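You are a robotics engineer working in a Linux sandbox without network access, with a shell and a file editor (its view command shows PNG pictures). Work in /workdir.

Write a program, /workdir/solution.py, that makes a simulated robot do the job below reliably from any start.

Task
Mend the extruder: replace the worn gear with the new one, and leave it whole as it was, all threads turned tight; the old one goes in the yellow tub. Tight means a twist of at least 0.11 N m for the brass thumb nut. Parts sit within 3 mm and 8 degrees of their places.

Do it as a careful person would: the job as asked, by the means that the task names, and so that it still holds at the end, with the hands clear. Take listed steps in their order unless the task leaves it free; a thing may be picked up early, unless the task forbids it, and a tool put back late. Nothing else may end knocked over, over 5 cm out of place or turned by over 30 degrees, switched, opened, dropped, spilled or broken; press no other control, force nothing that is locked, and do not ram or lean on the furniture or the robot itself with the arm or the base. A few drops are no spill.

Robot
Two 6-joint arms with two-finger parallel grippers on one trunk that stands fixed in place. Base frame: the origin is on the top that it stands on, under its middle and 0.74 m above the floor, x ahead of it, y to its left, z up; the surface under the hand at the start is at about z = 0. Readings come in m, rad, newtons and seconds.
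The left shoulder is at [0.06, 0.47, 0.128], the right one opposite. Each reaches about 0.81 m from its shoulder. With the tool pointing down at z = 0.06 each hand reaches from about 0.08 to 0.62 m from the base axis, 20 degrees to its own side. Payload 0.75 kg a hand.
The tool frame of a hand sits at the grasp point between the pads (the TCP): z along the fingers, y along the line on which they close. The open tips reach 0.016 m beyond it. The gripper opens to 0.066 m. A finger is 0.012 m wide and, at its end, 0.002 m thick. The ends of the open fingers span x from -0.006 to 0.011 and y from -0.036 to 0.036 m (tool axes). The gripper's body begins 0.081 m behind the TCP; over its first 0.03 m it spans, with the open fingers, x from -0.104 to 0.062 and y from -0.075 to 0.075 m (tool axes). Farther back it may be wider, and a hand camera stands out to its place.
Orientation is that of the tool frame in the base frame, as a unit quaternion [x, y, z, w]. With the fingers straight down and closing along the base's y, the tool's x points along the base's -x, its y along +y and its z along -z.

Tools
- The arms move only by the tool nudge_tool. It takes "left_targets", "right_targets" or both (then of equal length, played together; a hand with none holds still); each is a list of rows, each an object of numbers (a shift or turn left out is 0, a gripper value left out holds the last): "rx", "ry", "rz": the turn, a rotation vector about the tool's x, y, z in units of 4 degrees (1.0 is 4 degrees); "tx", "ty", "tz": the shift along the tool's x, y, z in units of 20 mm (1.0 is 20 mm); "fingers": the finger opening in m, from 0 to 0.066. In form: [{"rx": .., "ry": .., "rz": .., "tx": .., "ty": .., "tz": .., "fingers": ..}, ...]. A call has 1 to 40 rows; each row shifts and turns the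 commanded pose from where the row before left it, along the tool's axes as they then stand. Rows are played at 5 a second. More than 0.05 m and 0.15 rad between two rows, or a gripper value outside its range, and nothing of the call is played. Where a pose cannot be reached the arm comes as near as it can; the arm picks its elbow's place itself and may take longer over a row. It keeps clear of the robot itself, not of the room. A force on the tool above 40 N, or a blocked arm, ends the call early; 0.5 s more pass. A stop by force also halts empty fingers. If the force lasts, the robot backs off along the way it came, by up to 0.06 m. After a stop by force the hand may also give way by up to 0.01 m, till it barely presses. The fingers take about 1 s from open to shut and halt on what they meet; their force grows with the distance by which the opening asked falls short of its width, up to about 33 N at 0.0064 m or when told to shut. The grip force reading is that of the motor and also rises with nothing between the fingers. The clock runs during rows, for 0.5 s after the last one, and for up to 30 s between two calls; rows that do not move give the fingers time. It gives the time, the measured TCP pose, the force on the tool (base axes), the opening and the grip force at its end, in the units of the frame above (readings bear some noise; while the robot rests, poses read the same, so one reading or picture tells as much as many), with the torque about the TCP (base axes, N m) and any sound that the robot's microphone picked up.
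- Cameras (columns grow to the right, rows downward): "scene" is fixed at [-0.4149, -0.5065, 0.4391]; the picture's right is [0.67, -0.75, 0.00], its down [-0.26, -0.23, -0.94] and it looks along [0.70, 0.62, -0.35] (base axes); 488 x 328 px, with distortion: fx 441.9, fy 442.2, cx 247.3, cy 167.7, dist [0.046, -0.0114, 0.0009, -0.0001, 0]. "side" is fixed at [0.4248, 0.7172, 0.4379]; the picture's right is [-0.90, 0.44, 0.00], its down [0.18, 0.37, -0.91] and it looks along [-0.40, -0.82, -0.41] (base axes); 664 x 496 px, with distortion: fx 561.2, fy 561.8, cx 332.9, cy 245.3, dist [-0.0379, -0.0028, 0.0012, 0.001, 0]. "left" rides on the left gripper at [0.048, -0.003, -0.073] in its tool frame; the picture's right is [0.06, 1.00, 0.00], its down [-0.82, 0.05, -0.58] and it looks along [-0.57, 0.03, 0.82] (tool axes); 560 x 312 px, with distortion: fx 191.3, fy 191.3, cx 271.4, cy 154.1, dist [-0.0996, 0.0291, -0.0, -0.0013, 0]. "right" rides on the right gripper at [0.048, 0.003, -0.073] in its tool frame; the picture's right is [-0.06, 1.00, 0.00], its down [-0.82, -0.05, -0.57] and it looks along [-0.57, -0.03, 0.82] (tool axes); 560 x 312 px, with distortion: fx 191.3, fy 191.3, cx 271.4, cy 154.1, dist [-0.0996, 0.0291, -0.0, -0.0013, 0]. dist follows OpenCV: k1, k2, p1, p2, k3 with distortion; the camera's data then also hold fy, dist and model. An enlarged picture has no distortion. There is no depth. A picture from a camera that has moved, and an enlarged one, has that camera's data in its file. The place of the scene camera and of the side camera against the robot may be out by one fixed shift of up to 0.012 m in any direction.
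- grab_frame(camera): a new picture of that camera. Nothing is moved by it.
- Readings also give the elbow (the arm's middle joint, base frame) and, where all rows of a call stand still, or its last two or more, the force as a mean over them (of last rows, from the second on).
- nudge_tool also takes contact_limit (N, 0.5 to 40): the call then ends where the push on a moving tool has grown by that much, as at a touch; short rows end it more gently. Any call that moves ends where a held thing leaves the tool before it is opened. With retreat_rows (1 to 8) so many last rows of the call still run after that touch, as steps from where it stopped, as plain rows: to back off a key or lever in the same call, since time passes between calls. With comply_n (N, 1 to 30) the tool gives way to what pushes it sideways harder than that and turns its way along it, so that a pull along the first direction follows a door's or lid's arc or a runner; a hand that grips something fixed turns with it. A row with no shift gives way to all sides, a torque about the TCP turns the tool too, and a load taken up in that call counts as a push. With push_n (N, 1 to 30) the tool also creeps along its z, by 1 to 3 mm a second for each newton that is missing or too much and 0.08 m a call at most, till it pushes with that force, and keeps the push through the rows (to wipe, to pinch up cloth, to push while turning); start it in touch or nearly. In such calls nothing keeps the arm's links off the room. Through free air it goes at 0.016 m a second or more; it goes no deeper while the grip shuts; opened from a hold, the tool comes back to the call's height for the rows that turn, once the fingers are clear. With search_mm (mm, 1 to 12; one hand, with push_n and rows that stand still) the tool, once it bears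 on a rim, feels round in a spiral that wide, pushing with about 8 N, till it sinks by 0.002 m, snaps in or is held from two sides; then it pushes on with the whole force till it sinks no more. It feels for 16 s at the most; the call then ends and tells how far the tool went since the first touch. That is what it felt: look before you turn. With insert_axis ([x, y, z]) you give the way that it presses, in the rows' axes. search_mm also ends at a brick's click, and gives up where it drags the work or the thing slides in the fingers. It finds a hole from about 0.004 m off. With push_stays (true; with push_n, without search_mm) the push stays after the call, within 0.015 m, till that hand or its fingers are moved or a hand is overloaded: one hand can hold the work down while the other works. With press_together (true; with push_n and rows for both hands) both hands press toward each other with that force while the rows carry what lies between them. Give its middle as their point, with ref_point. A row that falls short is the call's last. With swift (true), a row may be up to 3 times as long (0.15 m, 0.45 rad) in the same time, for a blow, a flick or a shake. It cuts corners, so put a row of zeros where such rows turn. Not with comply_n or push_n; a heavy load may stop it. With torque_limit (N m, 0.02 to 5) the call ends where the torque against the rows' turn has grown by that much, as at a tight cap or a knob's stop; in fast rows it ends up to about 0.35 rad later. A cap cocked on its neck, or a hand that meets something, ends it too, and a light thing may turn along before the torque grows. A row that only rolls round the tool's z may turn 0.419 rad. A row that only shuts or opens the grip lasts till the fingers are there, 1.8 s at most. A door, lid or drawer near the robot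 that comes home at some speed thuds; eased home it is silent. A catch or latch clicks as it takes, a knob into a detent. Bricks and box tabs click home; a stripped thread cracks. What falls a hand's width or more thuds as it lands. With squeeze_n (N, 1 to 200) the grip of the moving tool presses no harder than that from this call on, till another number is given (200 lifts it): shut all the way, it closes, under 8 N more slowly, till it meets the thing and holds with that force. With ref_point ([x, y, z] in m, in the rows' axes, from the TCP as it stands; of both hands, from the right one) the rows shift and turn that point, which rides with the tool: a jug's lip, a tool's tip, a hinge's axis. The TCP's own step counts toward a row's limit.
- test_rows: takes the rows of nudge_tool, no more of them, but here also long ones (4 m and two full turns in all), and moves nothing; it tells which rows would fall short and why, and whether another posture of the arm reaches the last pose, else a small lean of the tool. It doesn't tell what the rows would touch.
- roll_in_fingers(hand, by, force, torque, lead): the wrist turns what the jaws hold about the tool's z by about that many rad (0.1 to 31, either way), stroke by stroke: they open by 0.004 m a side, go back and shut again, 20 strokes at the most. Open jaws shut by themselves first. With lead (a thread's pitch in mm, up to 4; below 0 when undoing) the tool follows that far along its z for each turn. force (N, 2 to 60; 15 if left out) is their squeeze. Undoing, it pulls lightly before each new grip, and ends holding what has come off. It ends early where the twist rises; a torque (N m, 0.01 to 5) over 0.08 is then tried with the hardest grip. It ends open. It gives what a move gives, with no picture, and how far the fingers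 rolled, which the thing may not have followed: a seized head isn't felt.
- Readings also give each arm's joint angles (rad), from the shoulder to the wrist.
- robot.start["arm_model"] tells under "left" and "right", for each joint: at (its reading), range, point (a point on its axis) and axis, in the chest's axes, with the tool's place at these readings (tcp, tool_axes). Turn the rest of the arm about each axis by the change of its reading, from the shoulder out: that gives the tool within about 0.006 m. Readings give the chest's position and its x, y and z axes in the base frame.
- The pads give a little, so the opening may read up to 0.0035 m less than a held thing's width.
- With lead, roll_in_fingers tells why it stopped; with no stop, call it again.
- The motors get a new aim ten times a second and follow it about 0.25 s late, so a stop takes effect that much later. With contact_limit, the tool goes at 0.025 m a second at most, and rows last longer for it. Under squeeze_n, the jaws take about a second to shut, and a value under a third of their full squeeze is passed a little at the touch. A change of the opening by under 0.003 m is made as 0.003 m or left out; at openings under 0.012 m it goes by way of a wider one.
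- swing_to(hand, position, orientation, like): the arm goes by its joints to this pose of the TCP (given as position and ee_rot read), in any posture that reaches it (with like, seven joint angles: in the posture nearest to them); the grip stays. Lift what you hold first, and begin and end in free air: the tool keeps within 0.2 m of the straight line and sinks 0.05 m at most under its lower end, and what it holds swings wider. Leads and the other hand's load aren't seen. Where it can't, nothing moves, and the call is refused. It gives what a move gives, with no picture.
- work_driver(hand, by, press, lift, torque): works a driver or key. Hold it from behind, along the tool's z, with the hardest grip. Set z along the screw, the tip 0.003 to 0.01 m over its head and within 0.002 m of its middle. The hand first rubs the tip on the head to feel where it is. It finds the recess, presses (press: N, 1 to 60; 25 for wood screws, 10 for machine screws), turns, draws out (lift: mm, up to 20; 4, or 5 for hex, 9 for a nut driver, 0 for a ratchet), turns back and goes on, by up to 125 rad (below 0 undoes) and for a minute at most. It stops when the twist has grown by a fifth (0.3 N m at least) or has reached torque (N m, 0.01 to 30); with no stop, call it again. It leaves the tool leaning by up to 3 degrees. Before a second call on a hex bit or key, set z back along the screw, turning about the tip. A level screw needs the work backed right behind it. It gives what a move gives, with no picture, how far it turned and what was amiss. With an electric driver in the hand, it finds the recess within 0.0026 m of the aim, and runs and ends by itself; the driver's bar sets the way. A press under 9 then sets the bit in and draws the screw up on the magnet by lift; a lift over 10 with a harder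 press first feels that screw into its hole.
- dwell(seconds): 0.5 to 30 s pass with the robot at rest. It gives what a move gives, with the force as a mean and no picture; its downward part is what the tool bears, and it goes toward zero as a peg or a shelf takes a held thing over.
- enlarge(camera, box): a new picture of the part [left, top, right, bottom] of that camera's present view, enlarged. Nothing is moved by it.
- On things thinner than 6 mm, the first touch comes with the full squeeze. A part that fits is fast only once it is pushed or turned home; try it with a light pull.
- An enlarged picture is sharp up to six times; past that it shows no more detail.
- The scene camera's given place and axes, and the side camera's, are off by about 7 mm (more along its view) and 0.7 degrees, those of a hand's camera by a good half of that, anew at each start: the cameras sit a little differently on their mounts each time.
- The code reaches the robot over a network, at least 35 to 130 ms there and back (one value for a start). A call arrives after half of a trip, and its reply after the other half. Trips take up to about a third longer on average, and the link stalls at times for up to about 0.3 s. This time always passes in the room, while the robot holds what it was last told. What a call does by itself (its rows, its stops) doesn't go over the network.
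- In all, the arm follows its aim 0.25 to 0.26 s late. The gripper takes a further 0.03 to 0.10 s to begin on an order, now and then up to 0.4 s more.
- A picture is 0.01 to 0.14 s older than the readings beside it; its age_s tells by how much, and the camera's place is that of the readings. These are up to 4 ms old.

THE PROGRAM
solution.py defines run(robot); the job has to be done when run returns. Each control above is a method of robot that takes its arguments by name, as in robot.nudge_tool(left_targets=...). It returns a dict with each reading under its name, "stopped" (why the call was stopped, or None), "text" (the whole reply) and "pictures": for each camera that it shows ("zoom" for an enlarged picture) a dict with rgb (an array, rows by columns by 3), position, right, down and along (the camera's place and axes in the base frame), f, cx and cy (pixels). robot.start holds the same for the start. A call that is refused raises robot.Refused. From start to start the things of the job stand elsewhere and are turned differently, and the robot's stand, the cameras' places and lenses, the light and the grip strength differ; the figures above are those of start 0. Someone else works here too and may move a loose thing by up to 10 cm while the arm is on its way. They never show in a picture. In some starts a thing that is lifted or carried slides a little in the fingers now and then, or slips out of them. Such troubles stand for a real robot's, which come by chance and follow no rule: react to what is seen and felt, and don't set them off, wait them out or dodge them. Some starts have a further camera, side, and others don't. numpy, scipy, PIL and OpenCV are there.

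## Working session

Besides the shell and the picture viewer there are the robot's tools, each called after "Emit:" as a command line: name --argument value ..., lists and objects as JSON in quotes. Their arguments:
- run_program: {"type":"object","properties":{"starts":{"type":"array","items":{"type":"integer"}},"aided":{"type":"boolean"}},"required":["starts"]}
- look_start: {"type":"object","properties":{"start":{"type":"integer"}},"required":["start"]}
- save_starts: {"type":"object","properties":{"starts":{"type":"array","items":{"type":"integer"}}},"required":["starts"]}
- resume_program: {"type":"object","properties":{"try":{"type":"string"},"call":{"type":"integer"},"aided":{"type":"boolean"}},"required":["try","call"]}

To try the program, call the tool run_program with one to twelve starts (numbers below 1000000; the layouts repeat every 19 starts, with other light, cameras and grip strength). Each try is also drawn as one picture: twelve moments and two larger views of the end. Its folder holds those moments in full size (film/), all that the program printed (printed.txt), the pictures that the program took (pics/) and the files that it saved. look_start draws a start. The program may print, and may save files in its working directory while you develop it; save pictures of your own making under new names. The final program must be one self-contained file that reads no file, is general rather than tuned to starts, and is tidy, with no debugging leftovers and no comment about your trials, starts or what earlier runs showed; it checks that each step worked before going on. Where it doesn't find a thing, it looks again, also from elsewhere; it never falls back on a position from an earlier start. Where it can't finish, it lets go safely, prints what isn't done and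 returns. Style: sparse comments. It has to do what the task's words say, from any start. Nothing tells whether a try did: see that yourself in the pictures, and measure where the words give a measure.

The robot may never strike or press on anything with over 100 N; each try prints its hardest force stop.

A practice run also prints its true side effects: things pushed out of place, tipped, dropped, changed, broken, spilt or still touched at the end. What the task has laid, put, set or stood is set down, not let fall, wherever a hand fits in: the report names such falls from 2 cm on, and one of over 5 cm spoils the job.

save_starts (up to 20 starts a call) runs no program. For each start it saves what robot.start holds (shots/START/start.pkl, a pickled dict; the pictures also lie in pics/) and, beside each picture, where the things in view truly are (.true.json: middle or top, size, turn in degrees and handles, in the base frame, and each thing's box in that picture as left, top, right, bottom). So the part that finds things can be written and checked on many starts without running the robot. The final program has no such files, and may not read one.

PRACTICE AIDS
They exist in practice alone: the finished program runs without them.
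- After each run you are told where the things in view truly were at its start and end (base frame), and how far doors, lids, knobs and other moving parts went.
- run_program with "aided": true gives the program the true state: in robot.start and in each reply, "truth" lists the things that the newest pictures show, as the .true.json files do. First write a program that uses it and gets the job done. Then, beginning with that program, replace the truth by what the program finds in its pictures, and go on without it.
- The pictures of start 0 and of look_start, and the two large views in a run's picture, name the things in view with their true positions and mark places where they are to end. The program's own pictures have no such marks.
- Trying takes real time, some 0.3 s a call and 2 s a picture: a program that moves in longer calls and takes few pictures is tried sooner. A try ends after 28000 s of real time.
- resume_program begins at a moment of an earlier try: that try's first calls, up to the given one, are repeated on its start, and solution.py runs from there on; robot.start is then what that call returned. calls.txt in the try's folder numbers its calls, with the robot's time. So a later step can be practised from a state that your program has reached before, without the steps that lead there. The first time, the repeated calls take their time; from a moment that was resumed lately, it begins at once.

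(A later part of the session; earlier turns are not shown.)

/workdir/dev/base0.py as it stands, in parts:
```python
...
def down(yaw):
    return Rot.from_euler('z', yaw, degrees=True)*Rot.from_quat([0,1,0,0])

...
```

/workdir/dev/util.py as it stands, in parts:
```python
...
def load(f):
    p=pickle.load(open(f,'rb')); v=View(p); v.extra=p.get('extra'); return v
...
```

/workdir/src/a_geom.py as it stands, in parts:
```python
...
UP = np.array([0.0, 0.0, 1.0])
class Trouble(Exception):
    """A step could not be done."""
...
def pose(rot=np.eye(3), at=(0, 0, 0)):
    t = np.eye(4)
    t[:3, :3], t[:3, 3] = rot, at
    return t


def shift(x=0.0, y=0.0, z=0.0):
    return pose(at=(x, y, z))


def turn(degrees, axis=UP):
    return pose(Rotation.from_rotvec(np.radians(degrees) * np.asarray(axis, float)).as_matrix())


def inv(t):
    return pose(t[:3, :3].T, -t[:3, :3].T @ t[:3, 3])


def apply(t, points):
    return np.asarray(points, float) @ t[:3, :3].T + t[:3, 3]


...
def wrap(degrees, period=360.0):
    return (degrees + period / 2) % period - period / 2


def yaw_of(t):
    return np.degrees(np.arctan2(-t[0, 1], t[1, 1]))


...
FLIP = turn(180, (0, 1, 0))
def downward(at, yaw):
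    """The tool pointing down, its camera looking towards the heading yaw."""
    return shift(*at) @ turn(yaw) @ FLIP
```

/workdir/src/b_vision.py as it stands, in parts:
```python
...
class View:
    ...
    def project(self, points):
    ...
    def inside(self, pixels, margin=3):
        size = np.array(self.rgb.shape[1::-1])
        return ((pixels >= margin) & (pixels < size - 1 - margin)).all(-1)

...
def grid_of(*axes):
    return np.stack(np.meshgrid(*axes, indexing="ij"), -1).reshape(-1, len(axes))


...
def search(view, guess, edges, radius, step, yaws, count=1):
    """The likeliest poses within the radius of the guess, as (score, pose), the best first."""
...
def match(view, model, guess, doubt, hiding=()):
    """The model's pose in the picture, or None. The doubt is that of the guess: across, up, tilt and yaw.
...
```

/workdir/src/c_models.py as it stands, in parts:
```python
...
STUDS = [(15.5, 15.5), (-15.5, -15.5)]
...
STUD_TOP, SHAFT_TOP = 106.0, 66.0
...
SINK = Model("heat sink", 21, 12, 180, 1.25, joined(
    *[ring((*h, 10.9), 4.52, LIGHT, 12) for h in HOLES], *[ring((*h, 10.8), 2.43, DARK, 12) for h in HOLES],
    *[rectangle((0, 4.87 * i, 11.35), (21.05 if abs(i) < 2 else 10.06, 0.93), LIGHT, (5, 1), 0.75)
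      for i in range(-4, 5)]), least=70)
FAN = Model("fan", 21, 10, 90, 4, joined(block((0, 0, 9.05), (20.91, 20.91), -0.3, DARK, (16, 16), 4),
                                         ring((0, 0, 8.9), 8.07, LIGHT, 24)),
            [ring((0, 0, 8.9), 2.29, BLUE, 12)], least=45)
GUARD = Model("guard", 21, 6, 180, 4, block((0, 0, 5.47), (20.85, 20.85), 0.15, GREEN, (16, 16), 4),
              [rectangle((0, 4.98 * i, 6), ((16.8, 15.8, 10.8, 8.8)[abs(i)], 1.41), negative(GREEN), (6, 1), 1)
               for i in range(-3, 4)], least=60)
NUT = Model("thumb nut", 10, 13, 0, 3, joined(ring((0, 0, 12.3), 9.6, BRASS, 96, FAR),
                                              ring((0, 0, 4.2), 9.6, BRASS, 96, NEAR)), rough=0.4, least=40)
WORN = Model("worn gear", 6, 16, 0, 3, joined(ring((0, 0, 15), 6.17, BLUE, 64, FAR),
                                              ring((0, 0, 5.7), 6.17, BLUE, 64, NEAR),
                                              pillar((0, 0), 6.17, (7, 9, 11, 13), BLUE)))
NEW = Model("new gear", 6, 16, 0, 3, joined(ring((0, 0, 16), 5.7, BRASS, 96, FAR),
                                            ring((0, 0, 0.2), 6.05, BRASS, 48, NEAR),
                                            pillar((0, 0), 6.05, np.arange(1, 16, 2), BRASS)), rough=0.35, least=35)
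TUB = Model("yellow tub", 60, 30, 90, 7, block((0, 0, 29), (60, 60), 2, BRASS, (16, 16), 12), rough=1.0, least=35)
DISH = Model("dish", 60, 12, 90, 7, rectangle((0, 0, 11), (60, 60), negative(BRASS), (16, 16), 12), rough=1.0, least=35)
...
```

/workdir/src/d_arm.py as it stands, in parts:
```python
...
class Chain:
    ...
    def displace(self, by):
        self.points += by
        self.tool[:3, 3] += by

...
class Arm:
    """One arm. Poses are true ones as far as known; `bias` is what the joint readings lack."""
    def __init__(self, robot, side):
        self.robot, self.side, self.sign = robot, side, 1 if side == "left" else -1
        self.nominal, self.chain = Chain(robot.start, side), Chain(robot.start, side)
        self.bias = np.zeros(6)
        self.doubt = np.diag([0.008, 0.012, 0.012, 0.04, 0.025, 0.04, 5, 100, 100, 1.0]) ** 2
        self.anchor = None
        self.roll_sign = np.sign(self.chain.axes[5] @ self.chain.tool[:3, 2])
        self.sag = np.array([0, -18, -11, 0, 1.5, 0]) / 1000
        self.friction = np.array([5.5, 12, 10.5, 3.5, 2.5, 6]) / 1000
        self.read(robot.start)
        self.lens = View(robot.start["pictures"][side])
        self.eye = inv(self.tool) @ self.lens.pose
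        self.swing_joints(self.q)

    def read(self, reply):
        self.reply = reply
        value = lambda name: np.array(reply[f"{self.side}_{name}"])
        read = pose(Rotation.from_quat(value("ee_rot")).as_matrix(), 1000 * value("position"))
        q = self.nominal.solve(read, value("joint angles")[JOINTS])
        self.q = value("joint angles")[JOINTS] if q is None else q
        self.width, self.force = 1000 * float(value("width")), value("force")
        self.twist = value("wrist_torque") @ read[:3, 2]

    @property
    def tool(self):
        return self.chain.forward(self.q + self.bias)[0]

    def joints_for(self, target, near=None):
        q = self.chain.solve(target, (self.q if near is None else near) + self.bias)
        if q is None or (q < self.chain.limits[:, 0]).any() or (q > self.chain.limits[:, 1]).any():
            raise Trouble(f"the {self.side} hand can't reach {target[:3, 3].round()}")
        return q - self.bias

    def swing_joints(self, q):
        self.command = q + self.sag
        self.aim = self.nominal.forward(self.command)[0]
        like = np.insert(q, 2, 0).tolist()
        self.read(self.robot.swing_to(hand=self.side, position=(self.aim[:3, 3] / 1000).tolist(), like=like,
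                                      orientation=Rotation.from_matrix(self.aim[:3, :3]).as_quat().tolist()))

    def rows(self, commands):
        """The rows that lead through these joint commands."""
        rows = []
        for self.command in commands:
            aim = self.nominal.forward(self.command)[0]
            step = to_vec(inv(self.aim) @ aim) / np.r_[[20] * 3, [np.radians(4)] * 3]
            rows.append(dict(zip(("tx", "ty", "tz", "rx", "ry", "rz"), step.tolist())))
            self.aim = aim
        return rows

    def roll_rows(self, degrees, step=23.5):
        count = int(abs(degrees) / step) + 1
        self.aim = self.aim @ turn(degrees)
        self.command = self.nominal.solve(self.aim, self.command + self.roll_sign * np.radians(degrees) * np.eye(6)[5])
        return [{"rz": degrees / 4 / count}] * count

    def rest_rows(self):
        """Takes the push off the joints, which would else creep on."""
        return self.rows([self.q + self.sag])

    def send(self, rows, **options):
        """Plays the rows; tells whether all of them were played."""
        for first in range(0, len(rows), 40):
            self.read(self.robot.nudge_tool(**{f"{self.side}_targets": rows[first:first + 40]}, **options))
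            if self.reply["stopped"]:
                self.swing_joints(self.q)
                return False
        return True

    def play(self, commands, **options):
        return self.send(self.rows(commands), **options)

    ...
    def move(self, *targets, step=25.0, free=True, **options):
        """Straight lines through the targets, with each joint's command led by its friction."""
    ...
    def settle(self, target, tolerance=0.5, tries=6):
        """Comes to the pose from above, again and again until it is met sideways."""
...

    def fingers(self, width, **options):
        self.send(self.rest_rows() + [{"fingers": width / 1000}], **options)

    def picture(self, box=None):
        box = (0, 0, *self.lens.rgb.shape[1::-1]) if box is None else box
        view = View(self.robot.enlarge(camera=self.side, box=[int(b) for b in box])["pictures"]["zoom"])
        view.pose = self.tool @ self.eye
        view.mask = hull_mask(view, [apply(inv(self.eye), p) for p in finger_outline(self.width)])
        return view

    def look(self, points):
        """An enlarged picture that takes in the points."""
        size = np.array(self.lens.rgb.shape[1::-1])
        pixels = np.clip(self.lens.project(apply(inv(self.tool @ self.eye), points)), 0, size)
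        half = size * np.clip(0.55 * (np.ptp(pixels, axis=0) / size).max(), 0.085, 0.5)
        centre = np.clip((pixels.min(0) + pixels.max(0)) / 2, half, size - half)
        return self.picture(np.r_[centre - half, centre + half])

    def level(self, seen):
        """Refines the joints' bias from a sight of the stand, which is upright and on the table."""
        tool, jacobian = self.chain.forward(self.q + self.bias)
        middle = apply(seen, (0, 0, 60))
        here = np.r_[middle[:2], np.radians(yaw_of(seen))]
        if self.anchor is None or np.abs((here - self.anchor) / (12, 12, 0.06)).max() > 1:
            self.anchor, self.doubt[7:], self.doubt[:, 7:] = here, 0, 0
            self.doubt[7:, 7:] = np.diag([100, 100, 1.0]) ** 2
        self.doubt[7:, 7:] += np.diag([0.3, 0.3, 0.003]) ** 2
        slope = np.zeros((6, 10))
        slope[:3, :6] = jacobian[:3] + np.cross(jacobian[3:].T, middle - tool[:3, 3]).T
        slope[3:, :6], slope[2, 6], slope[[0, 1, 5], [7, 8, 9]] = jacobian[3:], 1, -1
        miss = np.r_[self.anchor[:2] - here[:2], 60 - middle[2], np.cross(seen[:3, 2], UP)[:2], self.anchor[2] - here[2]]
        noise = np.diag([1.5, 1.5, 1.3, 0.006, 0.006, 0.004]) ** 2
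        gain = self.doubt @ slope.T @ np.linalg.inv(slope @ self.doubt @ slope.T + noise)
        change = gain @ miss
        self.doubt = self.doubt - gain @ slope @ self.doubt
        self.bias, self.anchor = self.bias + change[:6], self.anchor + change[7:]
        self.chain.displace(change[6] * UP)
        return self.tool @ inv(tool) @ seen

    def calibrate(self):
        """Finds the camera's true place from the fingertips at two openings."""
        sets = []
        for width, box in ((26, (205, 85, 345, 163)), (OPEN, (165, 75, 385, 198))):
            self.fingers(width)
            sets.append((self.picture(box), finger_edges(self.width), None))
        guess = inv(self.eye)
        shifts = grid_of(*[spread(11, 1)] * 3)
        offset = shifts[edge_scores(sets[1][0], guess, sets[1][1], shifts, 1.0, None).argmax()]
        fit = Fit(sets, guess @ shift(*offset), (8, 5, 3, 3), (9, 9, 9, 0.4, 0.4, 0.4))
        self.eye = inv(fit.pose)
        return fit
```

View /workdir/pics/m.png

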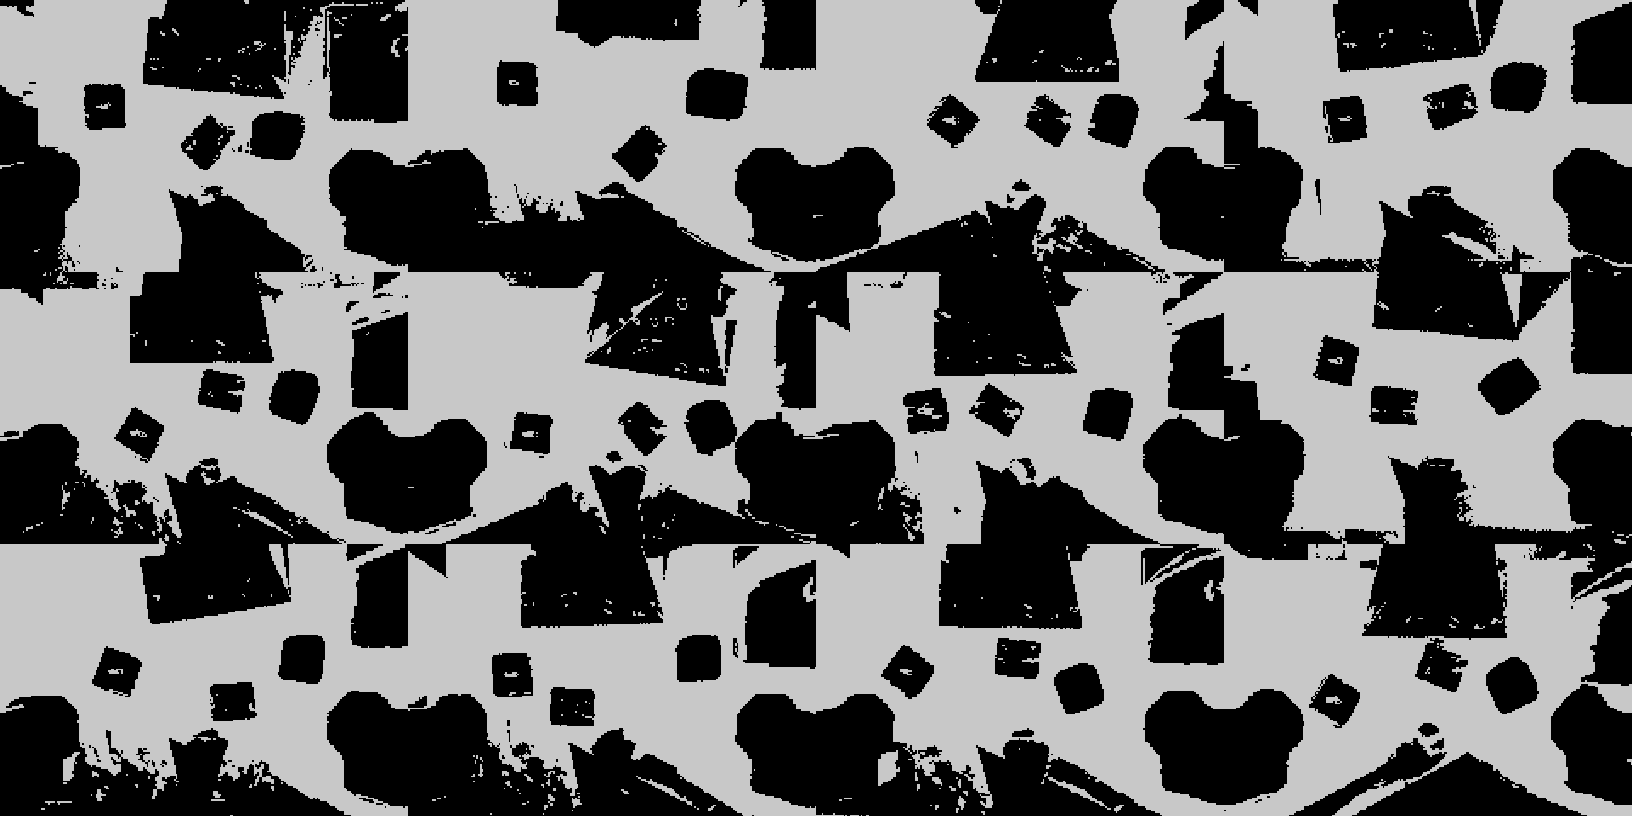

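```bash
cd /workdir; cat > src/e_table.py <<'E'


# ---------------------------------------------------------------- free places

class Table:
    """A map of where the table top is bare, and of the low things on it."""

    CORNER, CELL, SHAPE = np.array([-200.0, -600.0]), 5.0, (160, 240)

    def __init__(self):
        cells = self.CORNER + self.CELL * grid_of(*map(np.arange, self.SHAPE))
        self.points = np.c_[cells, np.zeros(len(cells))].reshape(*self.SHAPE, 3)
        self.bare = np.zeros(self.SHAPE, bool)
        self.low = np.zeros(self.SHAPE, bool)

    def add_view(self, view):
        tone = np.log(cv2.GaussianBlur(view.smooth, (0, 0), 1.0) + 4)
        tone[..., :2] -= tone[..., 2:]
        seen = apply(inv(view.pose), self.points)
        pixels = view.project(seen)
        ok = view.inside(pixels) & (seen[..., 2] > 0)
        u, v = pixels[ok].round().astype(int).T
        clear = view.mask[v, u] == 0
        ok[ok], tone = clear, tone[v, u][clear]
        usual = tone[np.linalg.norm(self.points[ok][:, :2] - view.pose[:2, 3], axis=1) < 300]
        red, green, light = (tone - np.median(usual[usual[:, 0] > np.percentile(usual[:, 0], 40)], axis=0)).T
        self.bare[ok] |= (red > -0.1) & (red < 0.25) & (np.abs(green - 0.65 * red) < 0.07) & (light > -0.7)

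    def box(self, t, half):
        return (np.abs(apply(inv(t), self.points)[..., :2]) < half).all(-1)

    def disc(self, t, radius):
        return np.linalg.norm(self.points[..., :2] - t[:2, 3], axis=-1) < radius

    def tall(self):
        """Whatever is neither bare table nor known to be low, and the robot's trunk."""
        unknown = cv2.morphologyEx(np.uint8(~self.bare & ~self.low), cv2.MORPH_OPEN, np.ones((3, 3), np.uint8))
        return (unknown > 0) | self.disc(np.eye(4), 52)

    def gaps(self, blocked, points):
        """How far the points are from the nearest blocked cell."""
        distance = self.CELL * cv2.distanceTransform(np.uint8(~blocked), cv2.DIST_L2, 5)
        index = ((points[..., :2] - self.CORNER) / self.CELL).round().astype(int).clip(0, np.array(self.SHAPE) - 1)
        return distance[index[..., 0], index[..., 1]]

    def spots(self, blocked, tall, span, heading_at):
        """Free places with headings for the hand, and how much room each has to spare.

        The span is the half size of a part with the open fingers beside it."""
        at = self.points[::3, ::3].reshape(-1, 3)
        at = at[self.gaps(blocked, at) > min(span)]
        places = [shift(*p) @ turn(heading_at(p) + aside) for p in at for aside in (0, 30, -30, 60, -60)]
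        if not places:
            return []
        fingers = grid_of(np.linspace(-span[0], span[0], 5), np.linspace(-span[1], span[1], 7), [0])
        body = grid_of(np.linspace(-62, 104, 10), np.linspace(-75, 75, 9), [0])
        room = np.minimum(self.gaps(blocked, np.array([apply(t, fingers) for t in places])).min(1),
                          self.gaps(tall, np.array([apply(t, body) for t in places])).min(1))
        return [(t, spare) for t, spare in zip(places, room) if spare > 0]
E
cat > src/f_job.py <<'E'


# ---------------------------------------------------------------- the job

TRAVEL = 150.0
LOOKOUTS = [(200, 220), (200, 390), (110, 250), (290, 250)]
STROKE, THREAD, PITCH = 330.0, 2200.0, 0.7
TIGHT = 0.17

# Doubts of a guessed pose: across, up (mm), tilt, yaw (degrees).
UNKNOWN, ROUGH, NEARBY, CLOSE = (24, 15, 4, 90), (18, 4, 1, 12), (8, 3, 0.6, 3), (5, 2, 0.4, 2)


class Dropped(Exception):
    """The part has left the fingers."""


class Part:
    """A part, its home on the stand and how it is gripped; `place` is where it lies loose."""

    def __init__(self, model, home, grip, width, opening, forward=3.0, aside=0.0):
        self.model, self.name, self.home = model, model.name, home
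        self.grip, self.width, self.opening, self.forward, self.aside = grip, width, opening, forward, aside
        self.place = self.heading = None

    def tool_at(self, t, heading, above=0.0):
        """The tool's pose for gripping the part at t; the heading is in the room."""
        return t @ turn(heading - yaw_of(t)) @ shift(self.forward, 0, self.grip + above) @ FLIP


def upright(t):
    return shift(*t[:3, 3]) @ turn(yaw_of(t))


def apart(a, b):
    return np.linalg.norm(a[:2, 3] - b[:2, 3])


class Job:
    def __init__(self, robot):
        self.arms = [Arm(robot, side) for side in ("left", "right")]
        self.nuts = [Part(NUT, shift(*s, 98), 21.5, 18.6, 38, forward=0) for s in STUDS]
        self.plates = [Part(SINK, shift(z=70), 19, 41.4, 58), Part(FAN, shift(z=82), 19, 41.4, 58),
                       Part(GUARD, shift(z=92), 17.8, 41.4, 58)]
        self.worn, self.new = [Part(model, shift(z=52), 24, 11.2, 24, aside=33) for model in (WORN, NEW)]
        self.mounted = [self.worn] + self.plates + self.nuts
        self.table = Table()
        self.stand = self.dish = self.tub = None
        self.active = None

    # ---- moving

    def use(self, arm):
        """Only one hand at a time works over the table."""
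        if self.active not in (None, arm):
            self.park(self.active)
        self.active = arm

    def park(self, arm):
        self.travel(arm, downward((200, 390 * arm.sign, 280), -90 * arm.sign))

    def travel(self, arm, target):
        """Up, across above everything, and down."""
        here, way = arm.tool, []
        if apart(here, target) > 12 or abs(wrap(yaw_of(here @ FLIP) - yaw_of(target @ FLIP))) > 15:
            if here[2, 3] < TRAVEL - 4:
                arm.move(shift(z=TRAVEL - here[2, 3]) @ here, step=10)
            arm.unwind()
            if target[2, 3] < TRAVEL - 4:
                way = [shift(z=TRAVEL - target[2, 3]) @ target]
        for t in way + [target]:
            arm.move(t, step=25 if t[2, 3] > TRAVEL - 5 else 10)

    def over(self, t, heading, back, height):
        return shift(*t[:2, 3], height) @ turn(heading) @ shift(-back) @ FLIP

    def facing(self, arm, t, period=180):
        """The heading along t's x that suits the arm best."""
        natural = arm.heading_to(t[:3, 3])
        return natural + wrap(yaw_of(t) - natural, period)

    # ---- looking

    def stand_model(self):
        return stand_model([(part.model, part.home) for part in self.mounted])

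    def sight(self, arm, model, guess, doubt):
        view = arm.look(apply(guess, model.corners(doubt[0] + 3)))
        return match(view, model, guess, doubt, arm.load_boxes())

    def find(self, arm, model, guess, radius, doubt=ROUGH, allowed=lambda t: True, first=()):
        """Searches round the guess, from one viewpoint after another."""
        heading = arm.heading_to(guess[:3, 3])
        near = [self.over(guess, heading + aside, back, 250)
                for aside, back in ((0, 100), (0, 20), (0, 170), (45, 100), (-45, 100))]
        yaws = np.arange(0, model.period or 1, 10)
        for viewpoint in list(first) + near + self.lookouts(arm):
            if not arm.reaches(viewpoint):
                continue
            self.travel(arm, viewpoint)
            view = arm.look(apply(guess, model.corners(radius)))
            for score, t in search(view, upright(guess), model.outline, radius, model.step, yaws, 4):
                if score > 0.28 and allowed(t):
                    seen = self.sight(arm, model, t, doubt)
                    if seen is not None:
                        return seen
        raise Trouble(f"the {model.name} is nowhere to be seen")

    def lookouts(self, arm):
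        return [downward((x, y * arm.sign, 280), -90 * arm.sign) for x, y in LOOKOUTS]

    def see_stand(self, arm, doubt=NEARBY):
        """Updates the stand's pose from where the hand is; tells whether it was seen."""
        seen = self.sight(arm, self.stand_model(), self.stand, doubt)
        if seen is not None:
            self.stand = seen if arm.load else arm.level(seen)
        return seen is not None

    def go_to_stand(self, arm, pose_for):
        """Travels to a pose that depends on the stand's, until the stand is seen where it was expected."""
        self.use(arm)
        for _ in range(4):
            before = self.stand
            self.travel(arm, pose_for())
            if not self.see_stand(arm, ROUGH):
                seen = self.find(arm, self.stand_model(), self.stand, 130, (18, 4, 1, 90))
                self.stand = seen @ turn(180 * round(wrap(yaw_of(before) - yaw_of(seen)) / 180))
            elif apart(before, self.stand) < 8:
                return
        raise Trouble("the extruder doesn't stay in its place")

    def survey(self):
        for arm in self.arms:
            self.park(arm)
        for arm in self.arms:
            arm.calibrate()
            first = self.stand
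            guess, radius = (shift(220, 0), 210) if first is None else (first, 110)
            seen = self.find(arm, self.stand_model(), guess, radius, UNKNOWN, first=self.lookouts(arm)[:1])
            self.stand = arm.level(seen)
            for aside in (40, -40, 0):
                heading = arm.heading_to(self.stand[:3, 3]) + aside
                viewpoint = self.over(self.stand, heading, 60, 200)
                viewpoint = viewpoint if arm.reaches(viewpoint) else self.over(self.stand, heading, 140, 200)
                if arm.reaches(viewpoint):
                    self.travel(arm, viewpoint)
                    self.see_stand(arm, (24, 8, 3, 8))
            if first is not None:
                self.stand = self.stand @ turn(180 * round(wrap(yaw_of(first) - yaw_of(self.stand)) / 180))
                if apart(first, self.stand) < 30:
                    self.stand = arm.rebase(first[:2, 3] - self.stand[:2, 3]) @ self.stand
            self.table.low |= self.table.box(self.stand, (80, 65))
            for lookout in self.lookouts(arm)[:2]:
                self.travel(arm, lookout)
                self.table.add_view(arm.picture())
        self.dish, self.tub = self.find_tray(DISH), self.find_tray(TUB)
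        self.new.place = self.dish @ shift(z=4)

    def find_tray(self, model):
        for arm in self.arms[::1 if model is DISH else -1]:
            self.use(arm)
            try:
                seen = self.find(arm, model, shift(220, 250 * arm.sign), 200, first=self.lookouts(arm)[1::-1],
                                 allowed=lambda t: apart(t, self.stand) > 80)
            except Trouble:
                continue
            self.table.low |= self.table.box(seen, 80)
            return upright(seen)
        raise Trouble(f"the {model.name} is nowhere to be seen")

    def spot_for(self, part, arms):
        """A bare place for the part near the stand, which these hands reach."""
        table = self.table
        tall = table.tall() | table.disc(self.stand, 36)
        blocked = tall | ~table.bare & table.low | table.box(self.stand, (68, 53))
        blocked |= table.box(self.dish, 62) | table.box(self.tub, 62)
        for other in self.nuts + self.plates + [self.worn, self.new]:
            if other.place is not None and other is not part:
                blocked |= table.box(other.place, other.model.half + 2)
        span = (max(part.model.half + 4, 16), part.opening / 2 + 12)
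        spots = table.spots(blocked, tall, span, arms[0].heading_to)
        spots.sort(key=lambda s: apart(s[0], self.stand) - 8 * min(s[1], 15))
        for t, _ in spots:
            headings = [yaw_of(t) + wrap(arm.heading_to(t[:3, 3]) - yaw_of(t) + 90, 360) // 180 * 180 for arm in arms]
            if all(arm.works_at(t) for arm in arms):
                return t
        raise Trouble(f"no free place for the {part.name}")

    # ---- handling

    def grip(self, arm, part, at):
        """Shuts the fingers on the part, which lies at that pose."""
        arm.fingers(0)
        if abs(arm.width - part.width) > 2.5:
            arm.fingers(part.opening)
            return False
        held = inv(arm.tool) @ at
        held[1, 3] = 0
        arm.load, arm.held = part, held
        return True

    def release(self, arm):
        part, at = arm.load, arm.tool @ arm.held
        arm.load = None
        arm.fingers(part.opening)
        return at

    def check_load(self, arm, view=None):
        """Looks how the part sits in the fingers."""
        part, guess = arm.load, arm.tool @ arm.held
        view = view or arm.look(apply(guess, part.model.corners(8)))
        seen = match(view, part.model, guess, (5, 2.5, 4, 1) if part.model.period else (5, 1.5, 0.3, 0))
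        if seen is not None:
            arm.held = inv(arm.tool) @ seen
        return seen is not None

    def take_off(self, arm, part):
        """Takes a plate or the gear off the stand."""
        heading = lambda: self.facing(arm, self.stand) + part.aside
        tool = lambda above: part.tool_at(self.stand @ part.home, heading(), above)
        arm.fingers(part.opening)
        for _ in range(3):
            self.go_to_stand(arm, lambda: tool(TRAVEL - part.home[2, 3] - part.grip))
            arm.move(tool(16), step=10)
            if not self.see_stand(arm):
                continue
            arm.settle(tool(13), 0.8)
            arm.descend(tool(0))
            if self.grip(arm, part, self.stand @ part.home):
                self.mounted.remove(part)
                part.heading = heading() - yaw_of(self.stand)
                arm.move(shift(z=(STUD_TOP if part.model.period else SHAFT_TOP) + 6 - part.home[2, 3]) @ arm.tool,
                         step=3, free=False)
                return
        raise Trouble(f"the {part.name} can't be gripped")

    def set_down(self, arm, spot):
        """Sets the held part down, its x along the spot's, which is the hand's heading."""
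        part = arm.load
        self.travel(arm, part.tool_at(spot, yaw_of(spot), TRAVEL - part.grip - spot[2, 3]))
        self.check_load(arm)
        rest = spot @ turn(yaw_of(arm.tool @ arm.held) - yaw_of(spot)) @ inv(arm.held)
        arm.move(shift(z=10) @ rest, step=12)
        arm.move(shift(z=-3) @ rest, step=3, free=False)
        part.place, part.heading = upright(self.release(arm)), yaw_of(spot)
        arm.move(shift(z=30) @ arm.tool, step=8)
        seen = self.sight(arm, part.model, part.place, NEARBY)
        if seen is not None:
            part.place = upright(seen)

    def pick_up(self, arm, part):
        """Takes a part that lies loose."""
        self.use(arm)
        arm.fingers(part.opening)
        model = part.model

        def tool(above):
            natural = arm.heading_to(part.place[:3, 3])
            heading = natural if part.heading is None else natural + wrap(part.heading - natural, 180)
            if model.period:
                heading += wrap(yaw_of(part.place) - heading, model.period)
            return part.tool_at(part.place, heading, above)

        for _ in range(5):
            for above, doubt in ((70, ROUGH), (model.height + 6, NEARBY)):
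                self.travel(arm, tool(above))
                seen = self.sight(arm, model, part.place, doubt)
                if seen is None:
                    part.place = upright(self.find(arm, model, part.place, 120, allowed=self.in_the_open))
                    break
                part.place = upright(seen)
            else:
                arm.settle(tool(model.height + 2), 0.8)
                arm.descend(tool(0))
                if self.grip(arm, part, part.place):
                    part.place = None
                    arm.move(shift(z=30) @ arm.tool, step=8)
                    self.check_load(arm)
                    return
        raise Trouble(f"the {part.name} can't be picked up")

    def in_the_open(self, t):
        return self.table.gaps(self.table.tall(), t[:3, 3]) > 0

    def put_on(self, arm, part):
        """Lowers the held part over the studs or the shaft and lets it go."""
        gear = part.model is NEW
        tip = SHAFT_TOP if gear else STUD_TOP
        rest = part.home[2, 3] + (THREAD / 360 * PITCH if part.model is NUT else 0)

        def tool(height):
            t = self.stand @ shift(*part.home[:2, 3], height)
            heading = self.facing(arm, self.stand) + part.aside
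            own = yaw_of(downward((0, 0, 0), heading) @ arm.held) - yaw_of(t)
            return t @ turn(180 * round(own / 180) if part.model.period else own) @ inv(arm.held)

        for attempt in range(6):
            self.go_to_stand(arm, lambda: tool(TRAVEL - part.grip))
            arm.move(tool(tip + 8), step=10)
            self.check_load(arm)
            if not self.see_stand(arm, CLOSE):
                continue
            arm.settle(tool(tip + 3), 0.6, 8)
            arm.move(tool(max(tip - 6, rest - 2)), step=2, free=False)
            height = (inv(self.stand) @ arm.tool @ arm.held)[2, 3]
            if height < tip - 2:
                if part.model is not NUT:
                    arm.move(tool(rest - 2), step=3, free=False)
                self.release(arm)
                self.mounted.append(part)
                return
        raise Trouble(f"the {part.name} doesn't go on")

    # ---- nuts

    def wind(self, arm, nut, raised, start):
        """Rolls the open hand to the start of a stroke and grips the nut, which stands so much above its seat."""
        arm.load = None
        arm.send(arm.rest_rows() + [{"fingers": nut.opening / 1000}] + arm.roll_rows(start - arm.roll))
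        nut.home[2, 3] = 98 + raised
        for _ in range(3):
            if not self.see_stand(arm):
                self.above_nut(arm, nut)
                arm.send(arm.rest_rows() + arm.roll_rows(start - arm.roll))
                continue
            target = nut.tool_at(self.stand @ nut.home, yaw_of(arm.tool @ FLIP), -0.25 * raised)
            if arm.tool[2, 3] > target[2, 3] + 15:
                arm.move(shift(z=10) @ target, step=8)
                continue
            arm.settle(target, 0.8)
            if self.grip(arm, nut, self.stand @ nut.home):
                return
        raise Trouble("the thumb nut can't be gripped")

    def above_nut(self, arm, nut):
        self.go_to_stand(arm, lambda: nut.tool_at(self.stand @ nut.home, self.facing(arm, self.stand), 28))

    def unscrew(self, arm, nut):
        arm.fingers(nut.opening)
        self.above_nut(arm, nut)
        for stroke in range(11):
            self.wind(arm, nut, min(stroke * STROKE, THREAD) / 360 * PITCH, STROKE / 2)
            arm.send(arm.roll_rows(-STROKE))
            if (stroke + 1) * STROKE > THREAD:
                before = arm.tool[2, 3]
                arm.move(shift(z=3) @ arm.tool, step=2, free=False)
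                if arm.tool[2, 3] > before + 1.5:
                    self.mounted.remove(nut)
                    arm.move(shift(z=12) @ arm.tool, step=4)
                    return
        raise Trouble("a thumb nut doesn't come off")

    def screw_on(self, arm, nut):
        turned, idle = 0.0, []
        for stroke in range(12):
            self.wind(arm, nut, max(THREAD - turned, 0) / 360 * PITCH, -STROKE / 2)
            left, twist = STROKE, 0.0
            while left > 0 or (twist > 0.05 and arm.roll < 170):
                step = 5 if twist > 0.05 else np.clip(THREAD - 300 - turned, 18, max(left, 18))
                arm.send(arm.roll_rows(step))
                left, turned = left - step, turned + step
                twist = -arm.twist - np.median(idle) if len(idle) >= 3 else 0.0
                if twist > TIGHT:
                    nut.home[2, 3] = 98
                    self.release(arm)
                    return
                if twist < 0.05:
                    idle.append(-arm.twist)
        raise Trouble("a thumb nut doesn't turn tight")

    # ---- the steps

    def nearest(self, t):
        return min(self.arms, key=lambda arm: arm.distance_to(t[:3, 3]))

    def hand_over(self, arm, other):
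        """Passes the held part to the other hand by way of the table."""
        part = arm.load
        self.set_down(arm, self.spot_for(part, [arm, other]))
        self.pick_up(other, part)

    def run(self):
        self.survey()
        arm = self.nearest(self.stand)
        for part in self.nuts + self.plates[::-1]:
            self.unscrew(arm, part) if part.model is NUT else self.take_off(arm, part)
            self.set_down(arm, self.spot_for(part, [arm]))
        last = self.nearest(self.tub)
        first = last if last.works_at(self.stand) else arm
        self.take_off(first, self.worn)
        if first is not last:
            self.hand_over(first, last)
        self.set_down(last, shift(*self.tub[:2, 3], 4) @ turn(last.heading_to(self.tub[:3, 3])))
        first = self.nearest(self.new.place)
        last = first if first.works_at(self.stand) else arm
        self.pick_up(first, self.new)
        if first is not last:
            self.hand_over(first, last)
        self.put_on(last, self.new)
        for part in self.plates + self.nuts[::-1]:
            self.pick_up(arm, part)
            self.put_on(arm, part)
            if part.model is NUT:
                self.screw_on(arm, part)
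        self.park(arm)


def run(robot):
    Job(robot).run()
E
python3 - <<'E'
s=open('/workdir/src/d_arm.py').read()
s=s.replace('''        self.anchor = None
''','''        self.anchor = None
        self.load = self.held = None
''')
s=s.replace('''    def joints_for(self, target, near=None):''','''    @property
    def roll(self):
        return self.roll_sign * np.degrees(self.q[5])

    def distance_to(self, point):
        return np.linalg.norm(point[:2] - self.chain.points[0, :2])

    def heading_to(self, point):
        x, y = point[:2] - self.chain.points[0, :2]
        return np.degrees(np.arctan2(y, x))

    def works_at(self, t):
        """Whether the hand can work there, pointing down, from the table to the travelling height."""
        return 170 < self.distance_to(t[:3, 3]) < 548

    def reaches(self, target):
        try:
            self.joints_for(target, self.q * (1, 1, 1, 1, 1, 0))
        except Trouble:
            return False
        return np.hypot(self.distance_to(target[:3, 3]), target[2, 3] + 72) < 598

    def load_boxes(self):
        if self.load is None:
            return []
        corners = self.load.model.corners(1.5)
        return [(self.tool @ self.held, corners.min(0) - UP, corners.max(0) + UP)]

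    def joints_for(self, target, near=None):''')
s=s.replace('''    def send(self, rows, **options):''','''    def unwind(self):
        if abs(self.roll) > 100:
            self.send(self.rest_rows() + self.roll_rows(-self.roll))

    def send(self, rows, **options):''')
s=s.replace('''    def fingers(self, width, **options):''','''    def descend(self, target):
        """Straight down to the pose, and on if the hand has stopped short of it."""
        self.move(target, step=4)
        for _ in range(2):
            short = self.tool[2, 3] - target[2, 3]
            if 0.7 < short < 3:
                self.play([self.command + self.joints_for(shift(z=-short) @ self.tool) - self.q])

    def fingers(self, width, **options):''')
s=s.replace('''    def calibrate(self):''','''    def rebase(self, by):
        """Shifts this arm's idea of the room, so that it agrees with the other's."""
        self.chain.displace(np.r_[by, 0])
        self.anchor[:2] += by
        return shift(*by)

    def calibrate(self):''')
s=s.replace("np.abs((here - self.anchor) / (12, 12, 0.06)).max() > 1:","np.abs((here - self.anchor) / self.leeway()).max() > 1:") if 0 else s
open('/workdir/src/d_arm.py','w').write(s)
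E
sed -n '/def level/,/return self.tool/p' src/d_arm.py
```

```text
    def level(self, seen):
        """Refines the joints' bias from a sight of the stand, which is upright and on the table."""
        tool, jacobian = self.chain.forward(self.q + self.bias)
        middle = apply(seen, (0, 0, 60))
        here = np.r_[middle[:2], np.radians(yaw_of(seen))]
        if self.anchor is None or np.abs((here - self.anchor) / (12, 12, 0.06)).max() > 1:
            self.anchor, self.doubt[7:], self.doubt[:, 7:] = here, 0, 0
            self.doubt[7:, 7:] = np.diag([100, 100, 1.0]) ** 2
        self.doubt[7:, 7:] += np.diag([0.3, 0.3, 0.003]) ** 2
        slope = np.zeros((6, 10))
        slope[:3, :6] = jacobian[:3] + np.cross(jacobian[3:].T, middle - tool[:3, 3]).T
        slope[3:, :6], slope[2, 6], slope[[0, 1, 5], [7, 8, 9]] = jacobian[3:], 1, -1
        miss = np.r_[self.anchor[:2] - here[:2], 60 - middle[2], np.cross(seen[:3, 2], UP)[:2], self.anchor[2] - here[2]]
        noise = np.diag([1.5, 1.5, 1.3, 0.006, 0.006, 0.004]) ** 2
        gain = self.doubt @ slope.T @ np.linalg.inv(slope @ self.doubt @ slope.T + noise)
        change = gain @ miss
        self.doubt = self.doubt - gain @ slope @ self.doubt
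        self.bias, self.anchor = self.bias + change[:6], self.anchor + change[7:]
        self.chain.displace(change[6] * UP)
        return self.tool @ inv(tool) @ seen
```

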